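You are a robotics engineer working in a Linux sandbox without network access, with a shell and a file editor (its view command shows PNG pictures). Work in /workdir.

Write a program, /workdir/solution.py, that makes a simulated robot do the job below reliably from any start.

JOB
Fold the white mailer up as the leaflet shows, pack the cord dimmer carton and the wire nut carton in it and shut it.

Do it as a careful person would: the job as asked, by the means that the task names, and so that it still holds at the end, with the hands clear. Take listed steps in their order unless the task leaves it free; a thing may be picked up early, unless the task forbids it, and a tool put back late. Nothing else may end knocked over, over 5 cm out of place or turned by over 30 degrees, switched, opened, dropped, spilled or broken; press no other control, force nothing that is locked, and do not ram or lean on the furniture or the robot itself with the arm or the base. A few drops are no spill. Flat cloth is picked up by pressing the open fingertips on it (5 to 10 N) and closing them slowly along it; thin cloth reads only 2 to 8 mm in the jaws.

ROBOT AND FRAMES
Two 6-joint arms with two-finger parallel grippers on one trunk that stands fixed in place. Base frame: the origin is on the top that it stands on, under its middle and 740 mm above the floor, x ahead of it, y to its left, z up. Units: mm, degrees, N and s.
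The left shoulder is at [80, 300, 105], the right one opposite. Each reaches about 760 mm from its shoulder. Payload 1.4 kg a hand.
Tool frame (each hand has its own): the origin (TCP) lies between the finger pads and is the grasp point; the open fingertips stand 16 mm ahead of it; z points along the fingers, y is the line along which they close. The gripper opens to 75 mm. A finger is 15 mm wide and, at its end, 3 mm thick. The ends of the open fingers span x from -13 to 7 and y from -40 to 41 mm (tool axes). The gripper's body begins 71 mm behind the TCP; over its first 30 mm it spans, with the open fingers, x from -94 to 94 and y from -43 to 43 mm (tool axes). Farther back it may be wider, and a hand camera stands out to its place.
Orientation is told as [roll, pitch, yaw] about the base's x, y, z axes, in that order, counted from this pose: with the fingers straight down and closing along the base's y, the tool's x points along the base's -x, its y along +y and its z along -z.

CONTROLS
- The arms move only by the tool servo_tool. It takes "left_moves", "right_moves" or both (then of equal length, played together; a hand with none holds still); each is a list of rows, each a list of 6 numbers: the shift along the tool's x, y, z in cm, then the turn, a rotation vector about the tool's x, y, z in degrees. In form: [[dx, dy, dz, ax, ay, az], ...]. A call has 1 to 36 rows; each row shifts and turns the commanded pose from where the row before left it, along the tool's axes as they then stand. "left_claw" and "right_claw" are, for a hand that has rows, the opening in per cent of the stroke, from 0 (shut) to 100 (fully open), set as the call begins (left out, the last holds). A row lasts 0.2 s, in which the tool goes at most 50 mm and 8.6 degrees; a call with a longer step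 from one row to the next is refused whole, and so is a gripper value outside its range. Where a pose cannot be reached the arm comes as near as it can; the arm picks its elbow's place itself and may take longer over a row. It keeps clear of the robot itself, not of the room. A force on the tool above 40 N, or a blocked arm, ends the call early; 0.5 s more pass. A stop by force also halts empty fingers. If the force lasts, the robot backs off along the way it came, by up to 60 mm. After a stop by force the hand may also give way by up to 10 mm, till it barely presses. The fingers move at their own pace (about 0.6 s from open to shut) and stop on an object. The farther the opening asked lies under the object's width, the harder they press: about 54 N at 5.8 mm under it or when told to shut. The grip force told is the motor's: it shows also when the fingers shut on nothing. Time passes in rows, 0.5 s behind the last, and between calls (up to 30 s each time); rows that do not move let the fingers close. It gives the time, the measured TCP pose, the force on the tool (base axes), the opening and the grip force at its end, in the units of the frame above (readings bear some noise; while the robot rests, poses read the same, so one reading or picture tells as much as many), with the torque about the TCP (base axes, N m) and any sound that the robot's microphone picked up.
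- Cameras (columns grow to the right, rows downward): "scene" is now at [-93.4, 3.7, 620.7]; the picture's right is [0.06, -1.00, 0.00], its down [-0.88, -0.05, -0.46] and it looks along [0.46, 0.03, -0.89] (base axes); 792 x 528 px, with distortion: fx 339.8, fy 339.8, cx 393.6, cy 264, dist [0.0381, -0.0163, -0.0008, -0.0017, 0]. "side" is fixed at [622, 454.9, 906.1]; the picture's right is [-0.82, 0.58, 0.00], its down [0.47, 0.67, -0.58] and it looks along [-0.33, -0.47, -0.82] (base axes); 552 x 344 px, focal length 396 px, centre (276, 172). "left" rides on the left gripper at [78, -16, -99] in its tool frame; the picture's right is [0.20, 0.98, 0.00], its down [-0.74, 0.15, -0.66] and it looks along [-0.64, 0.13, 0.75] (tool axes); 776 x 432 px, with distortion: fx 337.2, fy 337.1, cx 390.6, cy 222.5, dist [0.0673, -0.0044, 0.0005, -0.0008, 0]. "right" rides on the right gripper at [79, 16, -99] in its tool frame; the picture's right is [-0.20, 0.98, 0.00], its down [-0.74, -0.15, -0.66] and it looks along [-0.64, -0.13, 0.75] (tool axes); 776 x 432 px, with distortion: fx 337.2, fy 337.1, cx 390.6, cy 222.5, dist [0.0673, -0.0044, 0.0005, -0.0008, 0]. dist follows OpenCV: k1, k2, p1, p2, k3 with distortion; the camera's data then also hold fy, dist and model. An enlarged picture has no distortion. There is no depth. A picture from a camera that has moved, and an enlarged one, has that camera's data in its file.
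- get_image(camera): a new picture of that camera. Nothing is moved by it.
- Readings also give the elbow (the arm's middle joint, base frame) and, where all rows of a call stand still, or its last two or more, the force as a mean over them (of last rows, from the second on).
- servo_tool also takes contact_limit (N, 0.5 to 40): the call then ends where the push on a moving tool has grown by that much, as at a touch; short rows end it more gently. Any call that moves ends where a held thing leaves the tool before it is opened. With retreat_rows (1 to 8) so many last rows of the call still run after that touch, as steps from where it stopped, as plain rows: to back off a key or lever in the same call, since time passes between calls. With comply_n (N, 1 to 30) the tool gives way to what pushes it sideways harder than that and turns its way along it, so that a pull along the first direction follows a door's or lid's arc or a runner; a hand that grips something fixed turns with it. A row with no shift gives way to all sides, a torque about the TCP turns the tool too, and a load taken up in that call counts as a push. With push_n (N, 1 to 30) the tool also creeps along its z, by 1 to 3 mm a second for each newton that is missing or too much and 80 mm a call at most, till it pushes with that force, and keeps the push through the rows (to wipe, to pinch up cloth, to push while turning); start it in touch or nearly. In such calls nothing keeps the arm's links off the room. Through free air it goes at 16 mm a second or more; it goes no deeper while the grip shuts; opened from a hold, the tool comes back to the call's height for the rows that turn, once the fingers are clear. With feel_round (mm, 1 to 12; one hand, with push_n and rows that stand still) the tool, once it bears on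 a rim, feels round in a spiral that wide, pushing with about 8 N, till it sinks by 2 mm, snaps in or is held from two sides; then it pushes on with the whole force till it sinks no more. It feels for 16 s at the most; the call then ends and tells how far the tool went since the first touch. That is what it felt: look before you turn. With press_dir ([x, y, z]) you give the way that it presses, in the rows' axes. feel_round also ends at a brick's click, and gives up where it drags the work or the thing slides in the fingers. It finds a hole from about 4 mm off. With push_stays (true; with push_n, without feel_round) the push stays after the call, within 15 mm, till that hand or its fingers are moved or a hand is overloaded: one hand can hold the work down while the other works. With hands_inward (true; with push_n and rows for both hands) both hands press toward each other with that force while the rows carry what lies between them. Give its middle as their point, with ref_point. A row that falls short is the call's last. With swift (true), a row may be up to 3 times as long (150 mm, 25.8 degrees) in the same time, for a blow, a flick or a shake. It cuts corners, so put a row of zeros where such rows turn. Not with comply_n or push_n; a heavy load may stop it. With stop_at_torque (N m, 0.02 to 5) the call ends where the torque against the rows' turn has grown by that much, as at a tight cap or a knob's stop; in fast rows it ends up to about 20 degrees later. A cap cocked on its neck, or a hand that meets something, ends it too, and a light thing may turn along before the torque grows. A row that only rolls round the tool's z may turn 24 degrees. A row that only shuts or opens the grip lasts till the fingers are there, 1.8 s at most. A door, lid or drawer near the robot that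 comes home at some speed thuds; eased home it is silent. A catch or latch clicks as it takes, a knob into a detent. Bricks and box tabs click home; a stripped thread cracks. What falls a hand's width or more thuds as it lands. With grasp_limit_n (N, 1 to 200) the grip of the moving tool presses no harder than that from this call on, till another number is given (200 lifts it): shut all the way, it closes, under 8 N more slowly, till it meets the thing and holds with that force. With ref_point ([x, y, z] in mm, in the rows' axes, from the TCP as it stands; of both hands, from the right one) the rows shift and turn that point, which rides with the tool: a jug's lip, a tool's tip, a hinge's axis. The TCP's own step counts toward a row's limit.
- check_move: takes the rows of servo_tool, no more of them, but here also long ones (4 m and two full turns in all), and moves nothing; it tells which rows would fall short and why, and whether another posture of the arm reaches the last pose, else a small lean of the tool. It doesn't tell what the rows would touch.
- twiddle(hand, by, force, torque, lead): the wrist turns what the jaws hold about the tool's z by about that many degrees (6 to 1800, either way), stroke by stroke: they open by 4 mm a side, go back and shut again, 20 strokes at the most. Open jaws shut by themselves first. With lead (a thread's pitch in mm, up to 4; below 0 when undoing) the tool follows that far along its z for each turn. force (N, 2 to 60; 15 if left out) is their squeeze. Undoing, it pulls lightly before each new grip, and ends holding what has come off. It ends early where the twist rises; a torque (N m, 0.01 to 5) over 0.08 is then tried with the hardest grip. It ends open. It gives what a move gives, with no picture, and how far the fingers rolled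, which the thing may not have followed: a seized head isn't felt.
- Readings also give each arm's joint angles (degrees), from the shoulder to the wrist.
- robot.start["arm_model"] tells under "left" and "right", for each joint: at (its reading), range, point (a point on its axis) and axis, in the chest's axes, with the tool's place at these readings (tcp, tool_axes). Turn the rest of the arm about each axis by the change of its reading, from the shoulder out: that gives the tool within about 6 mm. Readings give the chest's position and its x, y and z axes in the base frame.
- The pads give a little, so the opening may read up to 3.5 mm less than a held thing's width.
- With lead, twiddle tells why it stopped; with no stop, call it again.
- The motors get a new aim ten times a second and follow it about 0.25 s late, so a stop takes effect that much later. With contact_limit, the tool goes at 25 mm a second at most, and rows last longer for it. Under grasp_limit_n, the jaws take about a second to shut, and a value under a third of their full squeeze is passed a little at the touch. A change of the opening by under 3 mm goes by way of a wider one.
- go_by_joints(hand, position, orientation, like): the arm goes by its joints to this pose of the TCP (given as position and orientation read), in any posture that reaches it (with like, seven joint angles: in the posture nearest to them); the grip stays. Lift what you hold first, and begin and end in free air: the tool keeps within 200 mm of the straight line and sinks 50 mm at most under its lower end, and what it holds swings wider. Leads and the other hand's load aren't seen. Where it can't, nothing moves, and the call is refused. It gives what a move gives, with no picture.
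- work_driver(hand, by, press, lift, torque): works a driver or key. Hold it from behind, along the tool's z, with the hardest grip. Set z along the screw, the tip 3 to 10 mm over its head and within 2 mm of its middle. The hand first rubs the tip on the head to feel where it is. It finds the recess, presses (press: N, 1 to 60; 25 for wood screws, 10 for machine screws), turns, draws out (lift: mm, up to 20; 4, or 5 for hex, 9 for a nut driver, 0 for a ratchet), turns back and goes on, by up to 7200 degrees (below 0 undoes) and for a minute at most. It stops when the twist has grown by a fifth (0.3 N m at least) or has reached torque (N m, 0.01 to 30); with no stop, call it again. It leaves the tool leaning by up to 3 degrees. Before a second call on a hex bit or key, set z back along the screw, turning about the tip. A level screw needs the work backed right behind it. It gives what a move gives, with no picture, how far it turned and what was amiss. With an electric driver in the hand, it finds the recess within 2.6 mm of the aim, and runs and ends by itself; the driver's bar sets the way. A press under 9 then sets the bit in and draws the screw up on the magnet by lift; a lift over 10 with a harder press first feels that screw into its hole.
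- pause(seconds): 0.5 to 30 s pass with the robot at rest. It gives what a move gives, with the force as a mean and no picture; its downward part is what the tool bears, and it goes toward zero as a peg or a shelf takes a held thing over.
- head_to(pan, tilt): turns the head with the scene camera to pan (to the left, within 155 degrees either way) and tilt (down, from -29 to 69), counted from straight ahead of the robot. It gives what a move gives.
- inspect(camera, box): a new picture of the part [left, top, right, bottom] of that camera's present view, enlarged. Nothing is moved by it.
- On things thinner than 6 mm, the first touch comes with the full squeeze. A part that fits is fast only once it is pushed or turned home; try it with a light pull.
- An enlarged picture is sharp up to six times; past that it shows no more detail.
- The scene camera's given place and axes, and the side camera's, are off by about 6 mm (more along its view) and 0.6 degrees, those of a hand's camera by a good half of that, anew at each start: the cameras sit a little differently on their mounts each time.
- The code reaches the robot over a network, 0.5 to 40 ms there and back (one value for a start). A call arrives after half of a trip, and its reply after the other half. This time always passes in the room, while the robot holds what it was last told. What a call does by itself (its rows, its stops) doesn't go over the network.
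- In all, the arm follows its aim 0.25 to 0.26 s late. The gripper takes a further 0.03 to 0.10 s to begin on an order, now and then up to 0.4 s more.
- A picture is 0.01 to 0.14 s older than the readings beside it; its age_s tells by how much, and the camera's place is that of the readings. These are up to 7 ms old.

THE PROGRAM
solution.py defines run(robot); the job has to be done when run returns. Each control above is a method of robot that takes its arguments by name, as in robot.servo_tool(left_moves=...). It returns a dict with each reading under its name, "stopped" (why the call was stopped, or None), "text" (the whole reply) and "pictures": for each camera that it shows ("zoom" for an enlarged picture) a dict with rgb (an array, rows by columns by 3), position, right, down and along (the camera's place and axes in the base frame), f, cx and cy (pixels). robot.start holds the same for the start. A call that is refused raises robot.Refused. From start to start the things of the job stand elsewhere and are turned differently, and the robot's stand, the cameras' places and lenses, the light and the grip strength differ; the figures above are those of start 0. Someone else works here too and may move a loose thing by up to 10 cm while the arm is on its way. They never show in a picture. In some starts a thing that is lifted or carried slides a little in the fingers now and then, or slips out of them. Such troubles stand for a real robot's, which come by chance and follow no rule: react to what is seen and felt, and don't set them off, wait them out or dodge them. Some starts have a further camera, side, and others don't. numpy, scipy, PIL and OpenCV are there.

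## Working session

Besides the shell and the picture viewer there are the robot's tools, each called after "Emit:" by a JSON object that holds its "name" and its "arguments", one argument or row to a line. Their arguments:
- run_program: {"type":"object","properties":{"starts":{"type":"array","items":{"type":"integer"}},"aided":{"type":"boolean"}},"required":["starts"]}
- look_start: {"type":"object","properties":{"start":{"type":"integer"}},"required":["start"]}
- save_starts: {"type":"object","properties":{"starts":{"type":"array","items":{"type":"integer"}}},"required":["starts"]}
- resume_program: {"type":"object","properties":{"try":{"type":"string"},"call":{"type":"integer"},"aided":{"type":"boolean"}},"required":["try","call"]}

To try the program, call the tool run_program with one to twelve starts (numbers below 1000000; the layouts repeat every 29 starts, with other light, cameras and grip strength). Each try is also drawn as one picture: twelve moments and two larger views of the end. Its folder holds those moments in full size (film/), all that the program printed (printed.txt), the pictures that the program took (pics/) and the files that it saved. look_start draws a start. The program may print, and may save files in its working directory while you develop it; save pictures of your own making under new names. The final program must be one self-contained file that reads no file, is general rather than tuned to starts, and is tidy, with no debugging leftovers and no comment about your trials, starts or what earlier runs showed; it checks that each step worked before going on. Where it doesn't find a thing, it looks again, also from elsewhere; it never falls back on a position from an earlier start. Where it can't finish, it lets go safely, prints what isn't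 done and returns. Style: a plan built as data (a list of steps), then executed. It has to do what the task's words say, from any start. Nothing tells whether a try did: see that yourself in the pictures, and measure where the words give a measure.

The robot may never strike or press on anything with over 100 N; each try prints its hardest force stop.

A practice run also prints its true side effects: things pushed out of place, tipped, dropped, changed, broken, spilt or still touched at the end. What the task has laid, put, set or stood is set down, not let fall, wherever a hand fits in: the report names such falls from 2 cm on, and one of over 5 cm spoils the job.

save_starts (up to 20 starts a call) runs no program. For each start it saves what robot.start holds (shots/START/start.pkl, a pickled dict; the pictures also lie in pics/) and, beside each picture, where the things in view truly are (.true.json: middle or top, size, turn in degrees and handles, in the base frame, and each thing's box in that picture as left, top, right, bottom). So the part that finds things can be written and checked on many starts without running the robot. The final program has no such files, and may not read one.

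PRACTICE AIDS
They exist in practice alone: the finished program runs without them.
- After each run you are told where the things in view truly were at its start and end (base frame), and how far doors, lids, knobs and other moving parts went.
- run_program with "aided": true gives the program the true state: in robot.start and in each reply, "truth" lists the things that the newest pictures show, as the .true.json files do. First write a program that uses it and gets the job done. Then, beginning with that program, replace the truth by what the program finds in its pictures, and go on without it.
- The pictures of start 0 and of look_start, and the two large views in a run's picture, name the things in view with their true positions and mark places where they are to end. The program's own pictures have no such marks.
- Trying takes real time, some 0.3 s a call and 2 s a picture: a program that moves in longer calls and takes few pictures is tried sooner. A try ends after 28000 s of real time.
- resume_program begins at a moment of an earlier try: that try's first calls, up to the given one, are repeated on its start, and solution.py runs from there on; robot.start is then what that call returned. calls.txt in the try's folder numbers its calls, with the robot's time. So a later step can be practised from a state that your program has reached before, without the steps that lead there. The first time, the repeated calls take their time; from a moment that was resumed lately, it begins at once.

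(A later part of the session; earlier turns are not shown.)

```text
truly, at the start (base frame, mm): white mailer middle [235.0, 112.0, 2.0], turned 106.0 degrees; cord dimmer carton middle [197.0, 456.0, 9.0], turned 62.0 degrees; white mailer inside top [231.0, 110.0, 3.0], turned 106.0 degrees; wire nut carton middle [151.0, -174.0, 9.0], turned 1.0 degrees; yellow t-shirt middle [0.0, 678.0, 35.0], its own corners (two of the hem, then the upper outer ends) [[27.0, 636.0, 1.0], [-10.0, 676.0, 1.0], [27.0, 791.0, 1.0], [36.0, 708.0, 1.0]], the middle of its top edge [21.0, 710.0, 58.0], 16% lying open; white mailer right inner wall middle [181.0, 293.0, 2.0], turned to -0.0 degrees (shut 90.0, open 0.0); white mailer left inner wall middle [288.0, -70.0, 2.0], turned to -0.0 degrees (shut 90.0, open 0.0); white mailer right wall top middle [191.0, 260.0, 2.0], turned to -0.0 degrees (shut 90.0, open 0.0); white mailer left wall top middle [278.0, -37.0, 2.0], turned to -0.0 degrees (shut 90.0, open 0.0); white mailer right outer wall middle [201.0, 227.0, 2.0], turned to -0.0 degrees (shut 90.0, open 0.0); white mailer right front ear middle [282.0, 238.0, 2.0], turned to -0.0 degrees (shut 90.0, open 0.0); white mailer left outer wall middle [268.0, -4.0, 2.0], turned to -0.0 degrees (shut 90.0, open 0.0); white mailer left front ear middle [343.0, 31.0, 2.0], turned to -0.0 degrees (shut 90.0, open 0.0); white mailer right back ear middle [126.0, 192.0, 2.0], turned to 0.0 degrees (shut 90.0, open 0.0); white mailer left back ear middle [187.0, -15.0, 2.0], turned to 0.0 degrees (shut 90.0, open 0.0); white mailer right lid wing middle [49.0, 161.0, 2.0], turned to 0.0 degrees (shut 90.0, open 0.0)
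truly, at the end (base frame, mm): white mailer middle [293.0, 3.0, 2.0], turned -90.0 degrees; cord dimmer carton middle [290.0, 1.0, 12.0], turned -90.0 degrees; white mailer inside top [297.0, 3.0, 3.0], turned -90.0 degrees; wire nut carton middle [290.0, 3.0, 30.0], turned 91.0 degrees; white mailer left wall top middle [293.0, 88.0, 64.0], turned to 91.0 degrees (shut 90.0, open 0.0); white mailer right wall top middle [293.0, -83.0, 64.0], turned to 94.8 degrees (shut 90.0, open 0.0); white mailer left outer wall middle [293.0, 91.0, 33.0], turned to 89.6 degrees (shut 90.0, open 0.0); white mailer left front ear middle [263.0, 88.0, 33.0], turned to 89.4 degrees (shut 90.0, open 0.0); white mailer left inner wall middle [293.0, 84.0, 34.0], turned to 88.3 degrees (shut 90.0, open 0.0); white mailer right outer wall middle [293.0, -86.0, 33.0], turned to 89.6 degrees (shut 90.0, open 0.0); white mailer left lid wing middle [295.0, 80.0, 39.0], turned to 90.1 degrees (shut 90.0, open 0.0); white mailer right front ear middle [263.0, -83.0, 33.0], turned to 89.4 degrees (shut 90.0, open 0.0); white mailer left back ear middle [321.0, 88.0, 31.0], turned to 89.5 degrees (shut 90.0, open 0.0); white mailer right inner wall middle [293.0, -79.0, 33.0], turned to 84.6 degrees (shut 90.0, open 0.0); white mailer right lid wing middle [295.0, -74.0, 39.0], turned to 91.0 degrees (shut 90.0, open 0.0); white mailer right back ear middle [322.0, -83.0, 31.0], turned to 89.5 degrees (shut 90.0, open 0.0)
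truly, parts that move: white mailer right inner wall turns from 90 (shut) to 0 (open) degrees: -0 at the start, -0 to 110.5 on the way, 84.6 at the end; white mailer left inner wall turns from 90 (shut) to 0 (open) degrees: -0 at the start, -0 to 112.1 on the way, 88.3 at the end; white mailer right wall top turns from 90 (shut) to 0 (open) degrees: -0 at the start, -0.6 to 99.2 on the way, 94.8 at the end; white mailer left wall top turns from 90 (shut) to 0 (open) degrees: -0 at the start, -0.9 to 98.8 on the way, 91 at the end; white mailer right outer wall turns from 90 (shut) to 0 (open) degrees: -0 at the start, -2.8 to 90.4 on the way, 89.6 at the end; white mailer right front ear turns from 90 (shut) to 0 (open) degrees: -0 at the start, -56.3 to 148.7 on the way, 89.4 at the end; white mailer left outer wall turns from 90 (shut) to 0 (open) degrees: -0 at the start, -2.1 to 90.4 on the way, 89.6 at the end; white mailer left front ear turns from 90 (shut) to 0 (open) degrees: -0 at the start, -56.3 to 148.8 on the way, 89.4 at the end
The mailer is folded, packed and shut.

start 186: the program ran to its end; ended at 760 s after 416 calls; force stops 0; side effects: none; picture: runs/082_start186/film.png
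truly, at the start (base frame, mm): white mailer middle [211.0, 200.0, 2.0], turned 70.0 degrees; cord dimmer carton middle [249.0, 598.0, 9.0], turned -29.0 degrees; white mailer inside top [207.0, 201.0, 3.0], turned 70.0 degrees; wire nut carton middle [15.0, -128.0, 9.0], turned 114.0 degrees; white mailer right front ear middle [323.0, 274.0, 2.0], turned to -0.0 degrees (shut 90.0, open 0.0); white mailer right wall top middle [263.0, 346.0, 2.0], turned to -0.0 degrees (shut 90.0, open 0.0); white mailer right inner wall middle [274.0, 378.0, 2.0], turned to -0.0 degrees (shut 90.0, open 0.0); white mailer right outer wall middle [251.0, 313.0, 2.0], turned to -0.0 degrees (shut 90.0, open 0.0); white mailer front wall middle [288.0, 172.0, 2.0], turned to 0.0 degrees (shut 90.0, open 0.0); white mailer right back ear middle [170.0, 328.0, 2.0], turned to 0.0 degrees (shut 90.0, open 0.0); white mailer left front ear middle [251.0, 71.0, 2.0], turned to -0.0 degrees (shut 90.0, open 0.0); white mailer back wall middle [132.0, 228.0, 2.0], turned to -0.0 degrees (shut 90.0, open 0.0); white mailer left outer wall middle [170.0, 87.0, 2.0], turned to -0.0 degrees (shut 90.0, open 0.0); white mailer right lid wing middle [89.0, 349.0, 2.0], turned to 0.0 degrees (shut 90.0, open 0.0); white mailer left wall top middle [158.0, 54.0, 2.0], turned to -0.0 degrees (shut 90.0, open 0.0); white mailer lid middle [56.0, 255.0, 2.0], turned to -0.0 degrees (shut 90.0, open 0.0)
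truly, at the end (base frame, mm): white mailer middle [282.0, -5.0, 2.0], turned -90.0 degrees; cord dimmer carton middle [279.0, -9.0, 12.0], turned 90.0 degrees; white mailer inside top [286.0, -5.0, 3.0], turned -90.0 degrees; wire nut carton middle [278.0, -4.0, 30.0], turned 91.0 degrees; white mailer right wall top middle [282.0, -90.0, 64.0], turned to 94.2 degrees (shut 90.0, open 0.0); white mailer left wall top middle [283.0, 80.0, 65.0], turned to 89.9 degrees (shut 90.0, open 0.0); white mailer right outer wall middle [282.0, -93.0, 33.0], turned to 89.6 degrees (shut 90.0, open 0.0); white mailer right front ear middle [251.0, -90.0, 33.0], turned to 89.4 degrees (shut 90.0, open 0.0); white mailer left outer wall middle [283.0, 84.0, 33.0], turned to 89.6 degrees (shut 90.0, open 0.0); white mailer right inner wall middle [282.0, -86.0, 33.0], turned to 85.1 degrees (shut 90.0, open 0.0); white mailer right lid wing middle [284.0, -82.0, 39.0], turned to 90.2 degrees (shut 90.0, open 0.0); white mailer right back ear middle [311.0, -90.0, 31.0], turned to 89.5 degrees (shut 90.0, open 0.0); white mailer left front ear middle [251.0, 80.0, 33.0], turned to 89.4 degrees (shut 90.0, open 0.0); white mailer left inner wall middle [283.0, 77.0, 34.0], turned to 89.4 degrees (shut 90.0, open 0.0); white mailer left lid wing middle [284.0, 72.0, 39.0], turned to 90.6 degrees (shut 90.0, open 0.0); white mailer left back ear middle [311.0, 80.0, 31.0], turned to 89.5 degrees (shut 90.0, open 0.0)
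truly, parts that move: white mailer right front ear turns from 90 (shut) to 0 (open) degrees: -0 at the start, -35.3 to 148.6 on the way, 89.4 at the end; white mailer right wall top turns from 90 (shut) to 0 (open) degrees: -0 at the start, -0.8 to 98.7 on the way, 94.2 at the end; white mailer right inner wall turns from 90 (shut) to 0 (open) degrees: -0 at the start, -0.1 to 109.5 on the way, 85.1 at the end; white mailer right outer wall turns from 90 (shut) to 0 (open) degrees: -0 at the start, -4.1 to 90.4 on the way, 89.6 at the end; white mailer front wall turns from 90 (shut) to 0 (open) degrees: 0 at the start, -26.9 to 150.4 on the way, 86 at the end; white mailer right back ear turns from 90 (shut) to 0 (open) degrees: 0 at the start, 0 to 151.4 on the way, 89.5 at the end; white mailer left front ear turns from 90 (shut) to 0 (open) degrees: -0 at the start, -35.3 to 148.9 on the way, 89.4 at the end; white mailer back wall turns from 90 (shut) to 0 (open) degrees: -0 at the start, -0 to 138.2 on the way, 91.2 at the end
The mailer is folded, packed and shut.

start 187: the program ran to its end; ended at 731 s after 407 calls; force stops 0; side effects: none; picture: runs/082_start187/film.png
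truly, at the start (base frame, mm): white mailer middle [189.0, 37.0, 2.0], turned 97.0 degrees; cord dimmer carton middle [259.0, 339.0, 9.0], turned -106.0 degrees; white mailer inside top [186.0, 36.0, 3.0], turned 97.0 degrees; wire nut carton middle [172.0, -449.0, 9.0], turned -173.0 degrees; white mailer right front ear middle [258.0, 153.0, 2.0], turned to -0.0 degrees (shut 90.0, open 0.0); white mailer right inner wall middle [168.0, 224.0, 2.0], turned to -0.0 degrees (shut 90.0, open 0.0); white mailer right wall top middle [172.0, 191.0, 2.0], turned to -0.0 degrees (shut 90.0, open 0.0); white mailer right outer wall middle [176.0, 156.0, 2.0], turned to -0.0 degrees (shut 90.0, open 0.0); white mailer front wall middle [272.0, 46.0, 2.0], turned to 0.0 degrees (shut 90.0, open 0.0); white mailer right back ear middle [96.0, 134.0, 2.0], turned to 0.0 degrees (shut 90.0, open 0.0); white mailer left front ear middle [283.0, -61.0, 2.0], turned to -0.0 degrees (shut 90.0, open 0.0); white mailer left inner wall middle [211.0, -151.0, 2.0], turned to -0.0 degrees (shut 90.0, open 0.0); white mailer back wall middle [107.0, 27.0, 2.0], turned to -0.0 degrees (shut 90.0, open 0.0); white mailer left wall top middle [207.0, -117.0, 2.0], turned to -0.0 degrees (shut 90.0, open 0.0); white mailer right lid wing middle [15.0, 118.0, 2.0], turned to 0.0 degrees (shut 90.0, open 0.0); white mailer left outer wall middle [203.0, -82.0, 2.0], turned to -0.0 degrees (shut 90.0, open 0.0)
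truly, at the end (base frame, mm): white mailer middle [287.0, -4.0, 2.0], turned -91.0 degrees; cord dimmer carton middle [283.0, -5.0, 12.0], turned 90.0 degrees; white mailer inside top [291.0, -5.0, 3.0], turned -91.0 degrees; wire nut carton middle [282.0, -5.0, 30.0], turned -92.0 degrees; white mailer right wall top middle [286.0, -90.0, 64.0], turned to 94.9 degrees (shut 90.0, open 0.0); white mailer left wall top middle [288.0, 81.0, 64.0], turned to 92.0 degrees (shut 90.0, open 0.0); white mailer right outer wall middle [286.0, -93.0, 33.0], turned to 89.6 degrees (shut 90.0, open 0.0); white mailer left outer wall middle [288.0, 84.0, 33.0], turned to 89.6 degrees (shut 90.0, open 0.0); white mailer right front ear middle [256.0, -89.0, 33.0], turned to 89.4 degrees (shut 90.0, open 0.0); white mailer left front ear middle [258.0, 81.0, 33.0], turned to 89.4 degrees (shut 90.0, open 0.0); white mailer right inner wall middle [286.0, -86.0, 33.0], turned to 84.4 degrees (shut 90.0, open 0.0); white mailer right lid wing middle [288.0, -81.0, 39.0], turned to 90.7 degrees (shut 90.0, open 0.0); white mailer right back ear middle [314.0, -90.0, 31.0], turned to 89.5 degrees (shut 90.0, open 0.0); white mailer left inner wall middle [288.0, 77.0, 34.0], turned to 87.4 degrees (shut 90.0, open 0.0); white mailer left lid wing middle [290.0, 72.0, 39.0], turned to 90.1 degrees (shut 90.0, open 0.0); white mailer left back ear middle [316.0, 80.0, 31.0], turned to 89.5 degrees (shut 90.0, open 0.0)
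truly, parts that move: white mailer right front ear turns from 90 (shut) to 0 (open) degrees: -0 at the start, -52.6 to 148.9 on the way, 89.4 at the end; white mailer right inner wall turns from 90 (shut) to 0 (open) degrees: -0 at the start, -0 to 110.6 on the way, 84.4 at the end; white mailer right wall top turns from 90 (shut) to 0 (open) degrees: -0 at the start, -0.7 to 99.2 on the way, 94.9 at the end; white mailer right outer wall turns from 90 (shut) to 0 (open) degrees: -0 at the start, -3.3 to 90.4 on the way, 89.6 at the end; white mailer front wall turns from 90 (shut) to 0 (open) degrees: 0 at the start, -22.5 to 154.9 on the way, 87.1 at the end; white mailer right back ear turns from 90 (shut) to 0 (open) degrees: 0 at the start, 0 to 150 on the way, 89.5 at the end; white mailer left front ear turns from 90 (shut) to 0 (open) degrees: -0 at the start, -52.6 to 148.9 on the way, 89.4 at the end; white mailer left inner wall turns from 90 (shut) to 0 (open) degrees: -0 at the start, -0 to 112 on the way, 87.4 at the end
make room by the cord dimmer carton: stopped in row 1 (left hand): the force on the tool changed by as much as was asked; the commanded pose now lies on the row's line, as far along as the tool got; trying again
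The mailer is folded, packed and shut.

start 189: the program ran to its end; ended at 727 s after 409 calls; force stops 0; side effects: none; picture: runs/082_start189/film.png
truly, at the start (base frame, mm): white mailer middle [185.0, 115.0, 2.0], turned 97.0 degrees; cord dimmer carton middle [249.0, 452.0, 9.0], turned -180.0 degrees; white mailer inside top [181.0, 114.0, 3.0], turned 97.0 degrees; wire nut carton middle [162.0, -177.0, 9.0], turned 97.0 degrees; yellow t-shirt middle [0.0, 678.0, 35.0], its own corners (two of the hem, then the upper outer ends) [[27.0, 636.0, 1.0], [-10.0, 676.0, 1.0], [27.0, 791.0, 1.0], [36.0, 708.0, 1.0]], the middle of its top edge [21.0, 710.0, 58.0], 16% lying open; white mailer left inner wall middle [207.0, -73.0, 2.0], turned to -0.0 degrees (shut 90.0, open 0.0); white mailer right inner wall middle [163.0, 302.0, 2.0], turned to -0.0 degrees (shut 90.0, open 0.0); white mailer left wall top middle [203.0, -39.0, 2.0], turned to -0.0 degrees (shut 90.0, open 0.0); white link lead middle [52.0, 925.0, 3.0]; white mailer left front ear middle [279.0, 18.0, 2.0], turned to -0.0 degrees (shut 90.0, open 0.0); white mailer right wall top middle [167.0, 269.0, 2.0], turned to -0.0 degrees (shut 90.0, open 0.0); white mailer left outer wall middle [199.0, -4.0, 2.0], turned to -0.0 degrees (shut 90.0, open 0.0); white mailer right outer wall middle [171.0, 234.0, 2.0], turned to -0.0 degrees (shut 90.0, open 0.0); white mailer right front ear middle [254.0, 231.0, 2.0], turned to -0.0 degrees (shut 90.0, open 0.0); white mailer left back ear middle [117.0, -1.0, 2.0], turned to 0.0 degrees (shut 90.0, open 0.0); white mailer right back ear middle [92.0, 212.0, 2.0], turned to 0.0 degrees (shut 90.0, open 0.0)
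truly, at the end (base frame, mm): white mailer middle [293.0, -1.0, 2.0], turned -91.0 degrees; cord dimmer carton middle [288.0, -6.0, 12.0], turned 89.0 degrees; white mailer inside top [297.0, -1.0, 3.0], turned -91.0 degrees; wire nut carton middle [289.0, 0.0, 30.0], turned 90.0 degrees; white mailer right wall top middle [292.0, -86.0, 64.0], turned to 94.9 degrees (shut 90.0, open 0.0); white mailer left wall top middle [294.0, 84.0, 64.0], turned to 92.1 degrees (shut 90.0, open 0.0); white mailer right outer wall middle [292.0, -90.0, 33.0], turned to 89.6 degrees (shut 90.0, open 0.0); white mailer left outer wall middle [294.0, 87.0, 33.0], turned to 89.6 degrees (shut 90.0, open 0.0); white mailer left front ear middle [264.0, 84.0, 33.0], turned to 89.4 degrees (shut 90.0, open 0.0); white mailer right front ear middle [261.0, -86.0, 33.0], turned to 89.4 degrees (shut 90.0, open 0.0); white mailer right inner wall middle [292.0, -83.0, 33.0], turned to 84.4 degrees (shut 90.0, open 0.0); white mailer left inner wall middle [294.0, 80.0, 34.0], turned to 87.2 degrees (shut 90.0, open 0.0); white mailer right lid wing middle [294.0, -78.0, 39.0], turned to 90.4 degrees (shut 90.0, open 0.0); white mailer right back ear middle [320.0, -87.0, 31.0], turned to 89.5 degrees (shut 90.0, open 0.0); white mailer left lid wing middle [296.0, 75.0, 39.0], turned to 91.2 degrees (shut 90.0, open 0.0); white mailer left back ear middle [323.0, 84.0, 31.0], turned to 89.5 degrees (shut 90.0, open 0.0)
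truly, parts that move: white mailer left inner wall turns from 90 (shut) to 0 (open) degrees: -0 at the start, -0 to 110.3 on the way, 87.2 at the end; white mailer right inner wall turns from 90 (shut) to 0 (open) degrees: -0 at the start, -0 to 111.4 on the way, 84.4 at the end; white mailer left wall top turns from 90 (shut) to 0 (open) degrees: -0 at the start, -0.8 to 98.8 on the way, 92.1 at the end; white mailer left front ear turns from 90 (shut) to 0 (open) degrees: -0 at the start, -47.4 to 148.9 on the way, 89.4 at the end; white mailer right wall top turns from 90 (shut) to 0 (open) degrees: -0 at the start, -0.7 to 98.8 on the way, 94.9 at the end; white mailer left outer wall turns from 90 (shut) to 0 (open) degrees: -0 at the start, -0.2 to 90.4 on the way, 89.6 at the end; white mailer right outer wall turns from 90 (shut) to 0 (open) degrees: -0 at the start, -4.2 to 90.4 on the way, 89.6 at the end; white mailer right front ear turns from 90 (shut) to 0 (open) degrees: -0 at the start, -47.4 to 148.1 on the way, 89.4 at the end
The mailer is folded, packed and shut.

start 190: the program ran to its end; ended at 728 s after 394 calls; force stops 0; side effects: none; picture: runs/082_start190/film.png
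truly, at the start (base frame, mm): white mailer middle [266.0, 175.0, 2.0], turned 105.0 degrees; cord dimmer carton middle [130.0, 449.0, 9.0], turned -89.0 degrees; white mailer inside top [262.0, 174.0, 3.0], turned 105.0 degrees; wire nut carton middle [192.0, -209.0, 9.0], turned 134.0 degrees; white mailer right front ear middle [316.0, 300.0, 2.0], turned to -0.0 degrees (shut 90.0, open 0.0); white mailer front wall middle [345.0, 197.0, 2.0], turned to 0.0 degrees (shut 90.0, open 0.0); white mailer right outer wall middle [234.0, 291.0, 2.0], turned to -0.0 degrees (shut 90.0, open 0.0); white mailer right wall top middle [225.0, 325.0, 2.0], turned to -0.0 degrees (shut 90.0, open 0.0); white mailer right inner wall middle [216.0, 357.0, 2.0], turned to -0.0 degrees (shut 90.0, open 0.0); white mailer left front ear middle [372.0, 93.0, 2.0], turned to -0.0 degrees (shut 90.0, open 0.0); white mailer right back ear middle [159.0, 258.0, 2.0], turned to 0.0 degrees (shut 90.0, open 0.0); white mailer back wall middle [185.0, 153.0, 2.0], turned to -0.0 degrees (shut 90.0, open 0.0); white mailer left outer wall middle [297.0, 59.0, 2.0], turned to -0.0 degrees (shut 90.0, open 0.0); white mailer left wall top middle [306.0, 26.0, 2.0], turned to -0.0 degrees (shut 90.0, open 0.0); white mailer left inner wall middle [315.0, -7.0, 2.0], turned to -0.0 degrees (shut 90.0, open 0.0); white mailer left back ear middle [215.0, 50.0, 2.0], turned to 0.0 degrees (shut 90.0, open 0.0)
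truly, at the end (base frame, mm): white mailer middle [278.0, 8.0, 2.0], turned -90.0 degrees; cord dimmer carton middle [274.0, 7.0, 12.0], turned 90.0 degrees; white mailer inside top [282.0, 8.0, 3.0], turned -90.0 degrees; wire nut carton middle [274.0, 7.0, 30.0], turned 90.0 degrees; white mailer left wall top middle [279.0, 93.0, 64.0], turned to 92.3 degrees (shut 90.0, open 0.0); white mailer right wall top middle [277.0, -77.0, 64.0], turned to 94.2 degrees (shut 90.0, open 0.0); white mailer left outer wall middle [279.0, 96.0, 33.0], turned to 89.6 degrees (shut 90.0, open 0.0); white mailer left front ear middle [248.0, 93.0, 33.0], turned to 89.4 degrees (shut 90.0, open 0.0); white mailer right outer wall middle [277.0, -81.0, 33.0], turned to 89.6 degrees (shut 90.0, open 0.0); white mailer left inner wall middle [278.0, 89.0, 34.0], turned to 87.0 degrees (shut 90.0, open 0.0); white mailer left lid wing middle [280.0, 85.0, 39.0], turned to 90.3 degrees (shut 90.0, open 0.0); white mailer left back ear middle [307.0, 93.0, 31.0], turned to 89.5 degrees (shut 90.0, open 0.0); white mailer right front ear middle [247.0, -77.0, 33.0], turned to 89.4 degrees (shut 90.0, open 0.0); white mailer right inner wall middle [277.0, -74.0, 33.0], turned to 85.2 degrees (shut 90.0, open 0.0); white mailer right back ear middle [306.0, -78.0, 31.0], turned to 89.5 degrees (shut 90.0, open 0.0); white mailer right lid wing middle [279.0, -69.0, 39.0], turned to 90.7 degrees (shut 90.0, open 0.0)
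truly, parts that move: white mailer right front ear turns from 90 (shut) to 0 (open) degrees: -0 at the start, -46.7 to 149 on the way, 89.4 at the end; white mailer front wall turns from 90 (shut) to 0 (open) degrees: 0 at the start, -20.7 to 153.3 on the way, 86.9 at the end; white mailer right outer wall turns from 90 (shut) to 0 (open) degrees: -0 at the start, -1.4 to 90.4 on the way, 89.6 at the end; white mailer right wall top turns from 90 (shut) to 0 (open) degrees: -0 at the start, -0.7 to 98.3 on the way, 94.2 at the end; white mailer right inner wall turns from 90 (shut) to 0 (open) degrees: -0 at the start, -0 to 113.1 on the way, 85.2 at the end; white mailer left front ear turns from 90 (shut) to 0 (open) degrees: -0 at the start, -46.7 to 148.5 on the way, 89.4 at the end; white mailer right back ear turns from 90 (shut) to 0 (open) degrees: 0 at the start, -0.2 to 148.9 on the way, 89.5 at the end; white mailer back wall turns from 90 (shut) to 0 (open) degrees: -0 at the start, -0 to 136.7 on the way, 91.2 at the end
The mailer is folded, packed and shut.

start 191: the program ran to its end; ended at 748 s after 414 calls; force stops 2, the hardest at 44 N; side effects: none; picture: runs/082_start191/film.png
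truly, at the start (base frame, mm): white mailer middle [250.0, 75.0, 2.0], turned 70.0 degrees; cord dimmer carton middle [162.0, 519.0, 9.0], turned -173.0 degrees; white mailer inside top [246.0, 76.0, 3.0], turned 70.0 degrees; wire nut carton middle [70.0, -132.0, 9.0], turned -11.0 degrees; white mailer right inner wall middle [314.0, 253.0, 2.0], turned to -0.0 degrees (shut 90.0, open 0.0); white mailer right wall top middle [302.0, 221.0, 2.0], turned to -0.0 degrees (shut 90.0, open 0.0); white mailer right front ear middle [363.0, 149.0, 2.0], turned to -0.0 degrees (shut 90.0, open 0.0); white mailer right outer wall middle [291.0, 188.0, 2.0], turned to -0.0 degrees (shut 90.0, open 0.0); white mailer right back ear middle [210.0, 204.0, 2.0], turned to 0.0 degrees (shut 90.0, open 0.0); white mailer front wall middle [328.0, 47.0, 2.0], turned to 0.0 degrees (shut 90.0, open 0.0); white mailer left front ear middle [290.0, -54.0, 2.0], turned to -0.0 degrees (shut 90.0, open 0.0); white mailer right lid wing middle [129.0, 225.0, 2.0], turned to 0.0 degrees (shut 90.0, open 0.0); white mailer left inner wall middle [186.0, -103.0, 2.0], turned to -0.0 degrees (shut 90.0, open 0.0); white mailer back wall middle [172.0, 103.0, 2.0], turned to -0.0 degrees (shut 90.0, open 0.0); white mailer left wall top middle [198.0, -71.0, 2.0], turned to -0.0 degrees (shut 90.0, open 0.0); white mailer left outer wall middle [209.0, -38.0, 2.0], turned to -0.0 degrees (shut 90.0, open 0.0)
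truly, at the end (base frame, mm): white mailer middle [303.0, 0.0, 2.0], turned -93.0 degrees; cord dimmer carton middle [300.0, -1.0, 12.0], turned 88.0 degrees; white mailer inside top [307.0, -1.0, 3.0], turned -93.0 degrees; wire nut carton middle [298.0, -1.0, 30.0], turned 85.0 degrees; white mailer right wall top middle [298.0, -86.0, 64.0], turned to 94.9 degrees (shut 90.0, open 0.0); white mailer left wall top middle [307.0, 85.0, 64.0], turned to 91.8 degrees (shut 90.0, open 0.0); white mailer right outer wall middle [298.0, -89.0, 33.0], turned to 89.6 degrees (shut 90.0, open 0.0); white mailer left front ear middle [277.0, 86.0, 33.0], turned to 89.4 degrees (shut 90.0, open 0.0); white mailer left outer wall middle [308.0, 88.0, 33.0], turned to 89.6 degrees (shut 90.0, open 0.0); white mailer right front ear middle [268.0, -84.0, 33.0], turned to 89.4 degrees (shut 90.0, open 0.0); white mailer right inner wall middle [298.0, -82.0, 33.0], turned to 84.4 degrees (shut 90.0, open 0.0); white mailer right lid wing middle [300.0, -77.0, 39.0], turned to 90.6 degrees (shut 90.0, open 0.0); white mailer right back ear middle [326.0, -87.0, 31.0], turned to 89.5 degrees (shut 90.0, open 0.0); white mailer left inner wall middle [307.0, 81.0, 34.0], turned to 87.6 degrees (shut 90.0, open 0.0); white mailer left lid wing middle [308.0, 76.0, 39.0], turned to 90.7 degrees (shut 90.0, open 0.0); white mailer left back ear middle [336.0, 83.0, 31.0], turned to 89.5 degrees (shut 90.0, open 0.0)
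truly, parts that move: white mailer right inner wall turns from 90 (shut) to 0 (open) degrees: -0 at the start, -0 to 109.5 on the way, 84.4 at the end; white mailer right wall top turns from 90 (shut) to 0 (open) degrees: -0 at the start, -0.8 to 99.1 on the way, 94.9 at the end; white mailer right front ear turns from 90 (shut) to 0 (open) degrees: -0 at the start, -45.7 to 147.8 on the way, 89.4 at the end; white mailer right outer wall turns from 90 (shut) to 0 (open) degrees: -0 at the start, -3.2 to 90.4 on the way, 89.6 at the end; white mailer right back ear turns from 90 (shut) to 0 (open) degrees: 0 at the start, 0 to 150.8 on the way, 89.5 at the end; white mailer front wall turns from 90 (shut) to 0 (open) degrees: 0 at the start, -23.3 to 153 on the way, 87.5 at the end; white mailer left front ear turns from 90 (shut) to 0 (open) degrees: -0 at the start, -45.7 to 149 on the way, 89.4 at the end; white mailer right lid wing turns from 90 (shut) to 0 (open) degrees: 0 at the start, -1.3 to 172 on the way, 90.6 at the end
draw the blank between the hands: stopped in row 6 (left hand): the force on the tool passed its limit at 44 N (the readings are from after the stop); the commanded pose is now the measured one; trying again
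The mailer is folded, packed and shut.

start 192: the program ran to its end; ended at 760 s after 420 calls; force stops 0; side effects: none; picture: runs/082_start192/film.png
truly, at the start (base frame, mm): white mailer middle [217.0, 197.0, 2.0], turned 103.0 degrees; cord dimmer carton middle [206.0, 557.0, 9.0], turned 18.0 degrees; white mailer inside top [213.0, 196.0, 3.0], turned 103.0 degrees; wire nut carton middle [123.0, -123.0, 9.0], turned 1.0 degrees; white mailer right front ear middle [272.0, 320.0, 2.0], turned to -0.0 degrees (shut 90.0, open 0.0); white mailer front wall middle [297.0, 216.0, 2.0], turned to 0.0 degrees (shut 90.0, open 0.0); white mailer left front ear middle [320.0, 111.0, 2.0], turned to -0.0 degrees (shut 90.0, open 0.0); white mailer right outer wall middle [190.0, 314.0, 2.0], turned to -0.0 degrees (shut 90.0, open 0.0); white mailer right wall top middle [182.0, 348.0, 2.0], turned to -0.0 degrees (shut 90.0, open 0.0); white mailer right inner wall middle [174.0, 381.0, 2.0], turned to -0.0 degrees (shut 90.0, open 0.0); white mailer left outer wall middle [244.0, 80.0, 2.0], turned to -0.0 degrees (shut 90.0, open 0.0); white mailer right back ear middle [113.0, 284.0, 2.0], turned to 0.0 degrees (shut 90.0, open 0.0); white mailer back wall middle [136.0, 178.0, 2.0], turned to -0.0 degrees (shut 90.0, open 0.0); white mailer left wall top middle [252.0, 46.0, 2.0], turned to -0.0 degrees (shut 90.0, open 0.0); white mailer left inner wall middle [259.0, 13.0, 2.0], turned to -0.0 degrees (shut 90.0, open 0.0); white mailer left back ear middle [161.0, 74.0, 2.0], turned to 0.0 degrees (shut 90.0, open 0.0)
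truly, at the end (base frame, mm): white mailer middle [302.0, 1.0, 2.0], turned -90.0 degrees; cord dimmer carton middle [301.0, 4.0, 12.0], turned -89.0 degrees; white mailer inside top [306.0, 1.0, 3.0], turned -90.0 degrees; wire nut carton middle [299.0, 1.0, 30.0], turned -89.0 degrees; white mailer right wall top middle [302.0, -84.0, 64.0], turned to 94.5 degrees (shut 90.0, open 0.0); white mailer left wall top middle [302.0, 87.0, 64.0], turned to 91.4 degrees (shut 90.0, open 0.0); white mailer right outer wall middle [302.0, -87.0, 33.0], turned to 89.6 degrees (shut 90.0, open 0.0); white mailer right front ear middle [271.0, -84.0, 33.0], turned to 89.4 degrees (shut 90.0, open 0.0); white mailer left outer wall middle [302.0, 90.0, 33.0], turned to 89.6 degrees (shut 90.0, open 0.0); white mailer left front ear middle [271.0, 87.0, 33.0], turned to 89.4 degrees (shut 90.0, open 0.0); white mailer right inner wall middle [302.0, -80.0, 33.0], turned to 84.8 degrees (shut 90.0, open 0.0); white mailer right lid wing middle [303.0, -75.0, 39.0], turned to 90.5 degrees (shut 90.0, open 0.0); white mailer left inner wall middle [302.0, 83.0, 34.0], turned to 87.9 degrees (shut 90.0, open 0.0); white mailer left lid wing middle [303.0, 78.0, 39.0], turned to 90.3 degrees (shut 90.0, open 0.0); white mailer right back ear middle [330.0, -84.0, 31.0], turned to 89.5 degrees (shut 90.0, open 0.0); white mailer left back ear middle [330.0, 86.0, 31.0], turned to 89.5 degrees (shut 90.0, open 0.0)
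truly, parts that move: white mailer right front ear turns from 90 (shut) to 0 (open) degrees: -0 at the start, -44.8 to 148.8 on the way, 89.4 at the end; white mailer front wall turns from 90 (shut) to 0 (open) degrees: 0 at the start, -22.4 to 152.7 on the way, 86.6 at the end; white mailer left front ear turns from 90 (shut) to 0 (open) degrees: -0 at the start, -44.8 to 148.2 on the way, 89.4 at the end; white mailer right outer wall turns from 90 (shut) to 0 (open) degrees: -0 at the start, -3.3 to 90.4 on the way, 89.6 at the end; white mailer right wall top turns from 90 (shut) to 0 (open) degrees: -0 at the start, -0.7 to 99.1 on the way, 94.5 at the end; white mailer right inner wall turns from 90 (shut) to 0 (open) degrees: -0 at the start, -0 to 111.7 on the way, 84.8 at the end; white mailer left outer wall turns from 90 (shut) to 0 (open) degrees: -0 at the start, -2.1 to 90.4 on the way, 89.6 at the end; white mailer right back ear turns from 90 (shut) to 0 (open) degrees: 0 at the start, 0 to 148.9 on the way, 89.5 at the end
pack the cord dimmer carton: the cord dimmer carton is not in the fingers; trying again
The mailer is folded, packed and shut.
```

```bash
cd /workdir; sed -n '/STEP 21/,$p' runs/082_start183/log.txt | cut -c1-260 | tail -70
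```

```text
STEP 21 fold the right wing square t=663.4
 667.6 job.reach({other: at(111, 95), hand: a l [  -2 -109   96] lag[-1  1  1] F1 w0.0 r [-66 135 122] lag[0 0 1] F0 w75.0 M(279 0 2 -180 t0) rifrea=89 riin=88 rito=92 riou=90 fr=88 ribaea=89 ba=84 lefrea=89 riwi=61 leou=90 lein=88 lebaea=89 leto=91 lewi=90
 669.7 job.steer({other: line(job.goal(other) l [ -2 -81  73] lag[-2  2  1] F0 w0.0 M(279 0 2 -180 t0) 
 670.5 job.steer({other: line(job.goal(other) l [ -1 -83  72] lag[-2  2  0] F1 w0.0 M(279 0 2 -180 t0) 
 671.6 job.go(other, raised(job.goal(other),  l [  0 -86  63] lag[ 2 31 26] F22 w0.0 M(279 0 2 -180 t0) 
 673.9 job.go(hand, astride(50), mm=10)       r [-67  50 122] lag[-1  0  1] F3 w75.0 M(279 1 2 -180 t0) riwi=132
 675.7 job.grip(hand, 0)                      r [-63  49 123] lag[ 3 -1  1] F3 w5.9 M(279 1 2 -180 t0) riwi=172
 678.0 job.go(hand, astride(135), width=min(j r [-66 135 122] lag[0 0 0] F2 w22.7 M(279 1 2 -180 t0) riwi=91
 679.3 job.go(other, at(84, 66), at(111, 95)) l [  -3 -109   95] lag[-3  1  0] F1 w0.0 M(279 0 2 -180 t0) 
 682.2 job.park()                             l [   3 -297  151] lag[-3  2  1] F1 w0.0 r [  2 299 152] lag[-1 -1  2] F1 w22.7 M(279 0 2 -180 t0) 
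  LOOK cpu1.4 box(274.5 -0.1 179.7) err(0.6 0.1 0.1) 
STEP 22 fold the flap t=682.2
 686.4 job.reach({other: at(111, 95), hand: a l [-81 -90 219] lag[-3  1  0] F1 w44.5 r [ -1 110  97] lag[0 0 1] F1 w0.0 M(279 0 2 -180 t0) rifrea=89 riin=88 rito=92 riou=90 fr=88 ribaea=89 ba=84 lefrea=89 riwi=91 leou=90 lein=87 lebaea=89 leto=92 lewi=90
 688.1 job.steer({other: line(job.goal(other) r [-1 82 74] lag[-1 -1  2] F1 w0.0 M(279 0 2 -180 t0) 
 688.9 job.steer({other: line(job.goal(other) r [ 0 83 73] lag[ 0 -1  1] F3 w0.0 M(279 0 2 -180 t0) 
 690.0 job.go(other, raised(job.goal(other),  r [-1 86 64] lag[  1 -31  27] F21 w0.0 M(279 0 2 -180 t0) 
 690.9 job.go('left', first)                  l [-77 -46 194] lag[-3  2  0] F1 w44.5 M(279 0 2 -180 t0) 
 692.3 pinch(job, 'left', 'flap')             l [-77 -46 194] lag[-2  2  0] F1 w2.2 M(279 0 2 -180 t0) 
 697.6 job.go('left', *[at(*knot) for knot in l [-35 -46 186] lag[-2  2  0] F2 w2.2 M(279 0 2 -180 t0) riin=84 rito=95 li=5 fl=45
 698.8 release(job, 'left', 30, 50)           l [-36 -46 187] lag[-3  2  1] F2 w30.2 M(279 0 2 -180 t0) fl=40
 699.7 release(job, 'left', 30, 50)           l [-18 -90 203] lag[-2  1  0] F1 w30.2 M(279 0 2 -180 t0) 
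 701.0 job.go(other, at(84, 66), at(111, 95)) r [ -1 110  96] lag[-1  0  0] F1 w0.0 M(279 0 2 -180 t0) 
 703.9 job.park()                             l [   4 -298  150] lag[-2  3  0] F1 w30.2 r [  1 298 150] lag[-2 -2  0] F1 w0.0 M(279 0 2 -180 t0) 
  LOOK cpu2.5 box(275.0 -0.2 179.5) err(0.1 0.2 -0.1) riin=87/84 ba=88/85 li=-1/5 fl=46/40
STEP 23 shut the lid t=703.9
   MOVED cord dimmer carton [278.0, -1.0, 12.0] [295.0, -107.0, 12.0] -87.0 0
   MOVED wire nut carton [277.0, 1.0, 30.0] [295.0, -105.0, 30.0] 94.0 0
 708.8 job.reach({hand: backed(T, 50)}, {hand l [ 52 -25  89] lag[-3  0  2] F3 w32.2 M(297 -112 2 -176 t0) rifrea=89 riin=84 rito=95 riou=90 fr=88 ribaea=89 ba=85 lefrea=89 riwi=91 leou=90 li=5 lein=87 fl=75 lebaea=90 leto=92 lewi=90
 711.3 self.go(hand, T, width=max(self.width( l [ 50 -25  91] lag[-2  0  2] F3 w40.0 M(298 -113 2 -176 t0) 
 712.8 self.go(hand, next((way for way in way l [ 49 -24 149] lag[-2  1  0] F1 w40.0 M(297 -114 2 -176 t0) fl=40
 715.2 self.park()                            l [   7 -299  150] lag[-1  2  0] F1 w40.0 M(297 -114 2 -176 t0) ba=91 li=8
  SAY shut the lid: the mailer was moved; trying again
  LOOK cpu5.0 box(292.7 -114.5 -176.0) err(-0.3 0.4 0.3) riin=87/84 li=5/8
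   MOVED cord dimmer carton [295.0, -109.0, 12.0] [322.0, -12.0, 12.0] -95.0 0
   MOVED wire nut carton [295.0, -107.0, 30.0] [322.0, -10.0, 30.0] 86.0 0
 722.0 job.reach({hand: backed(T, 50)}, {hand r [52 26 88] lag[-3  1  2] F2 w31.9 M(324 -15 2 -185 t0) li=30 fl=68
 724.4 self.go(hand, T, width=max(self.width( r [52 27 89] lag[0 1 1] F3 w39.8 M(324 -15 1 -185 t1) 
   MOVED cord dimmer carton [322.0, -12.0, 12.0] [410.0, 1.0, -713.0] -71.0 180
   MOVED wire nut carton [323.0, -10.0, 30.0] [420.0, -4.0, -731.0] 102.0 180
   TEXT heard: thud, thud, thud
 725.9 self.go(hand, next((way for way in way r [ 54  26 159] lag[-2  0  1] F1 w40.0 M(666 40 -648 -159 t59) 
 727.8 self.park()                            r [ 35 182 151] lag[-1 -1  1] F1 w40.0 M(830 94 -687 -195 t90) 
  SAY shut the lid: the mailer was moved; trying again
 736.5 self.park(45)                          l [ 256 -416  151] lag[-3  1  1] F1 w40.0 r [ 24 448 151] lag[-1 -1  1] F1 w40.0 M(830 94 -687 -195 t90) 
  EXC Trouble('the mailer is not seen') 
  SAY Stopped: the mailer is not seen.
Not done: shut the lid.
```

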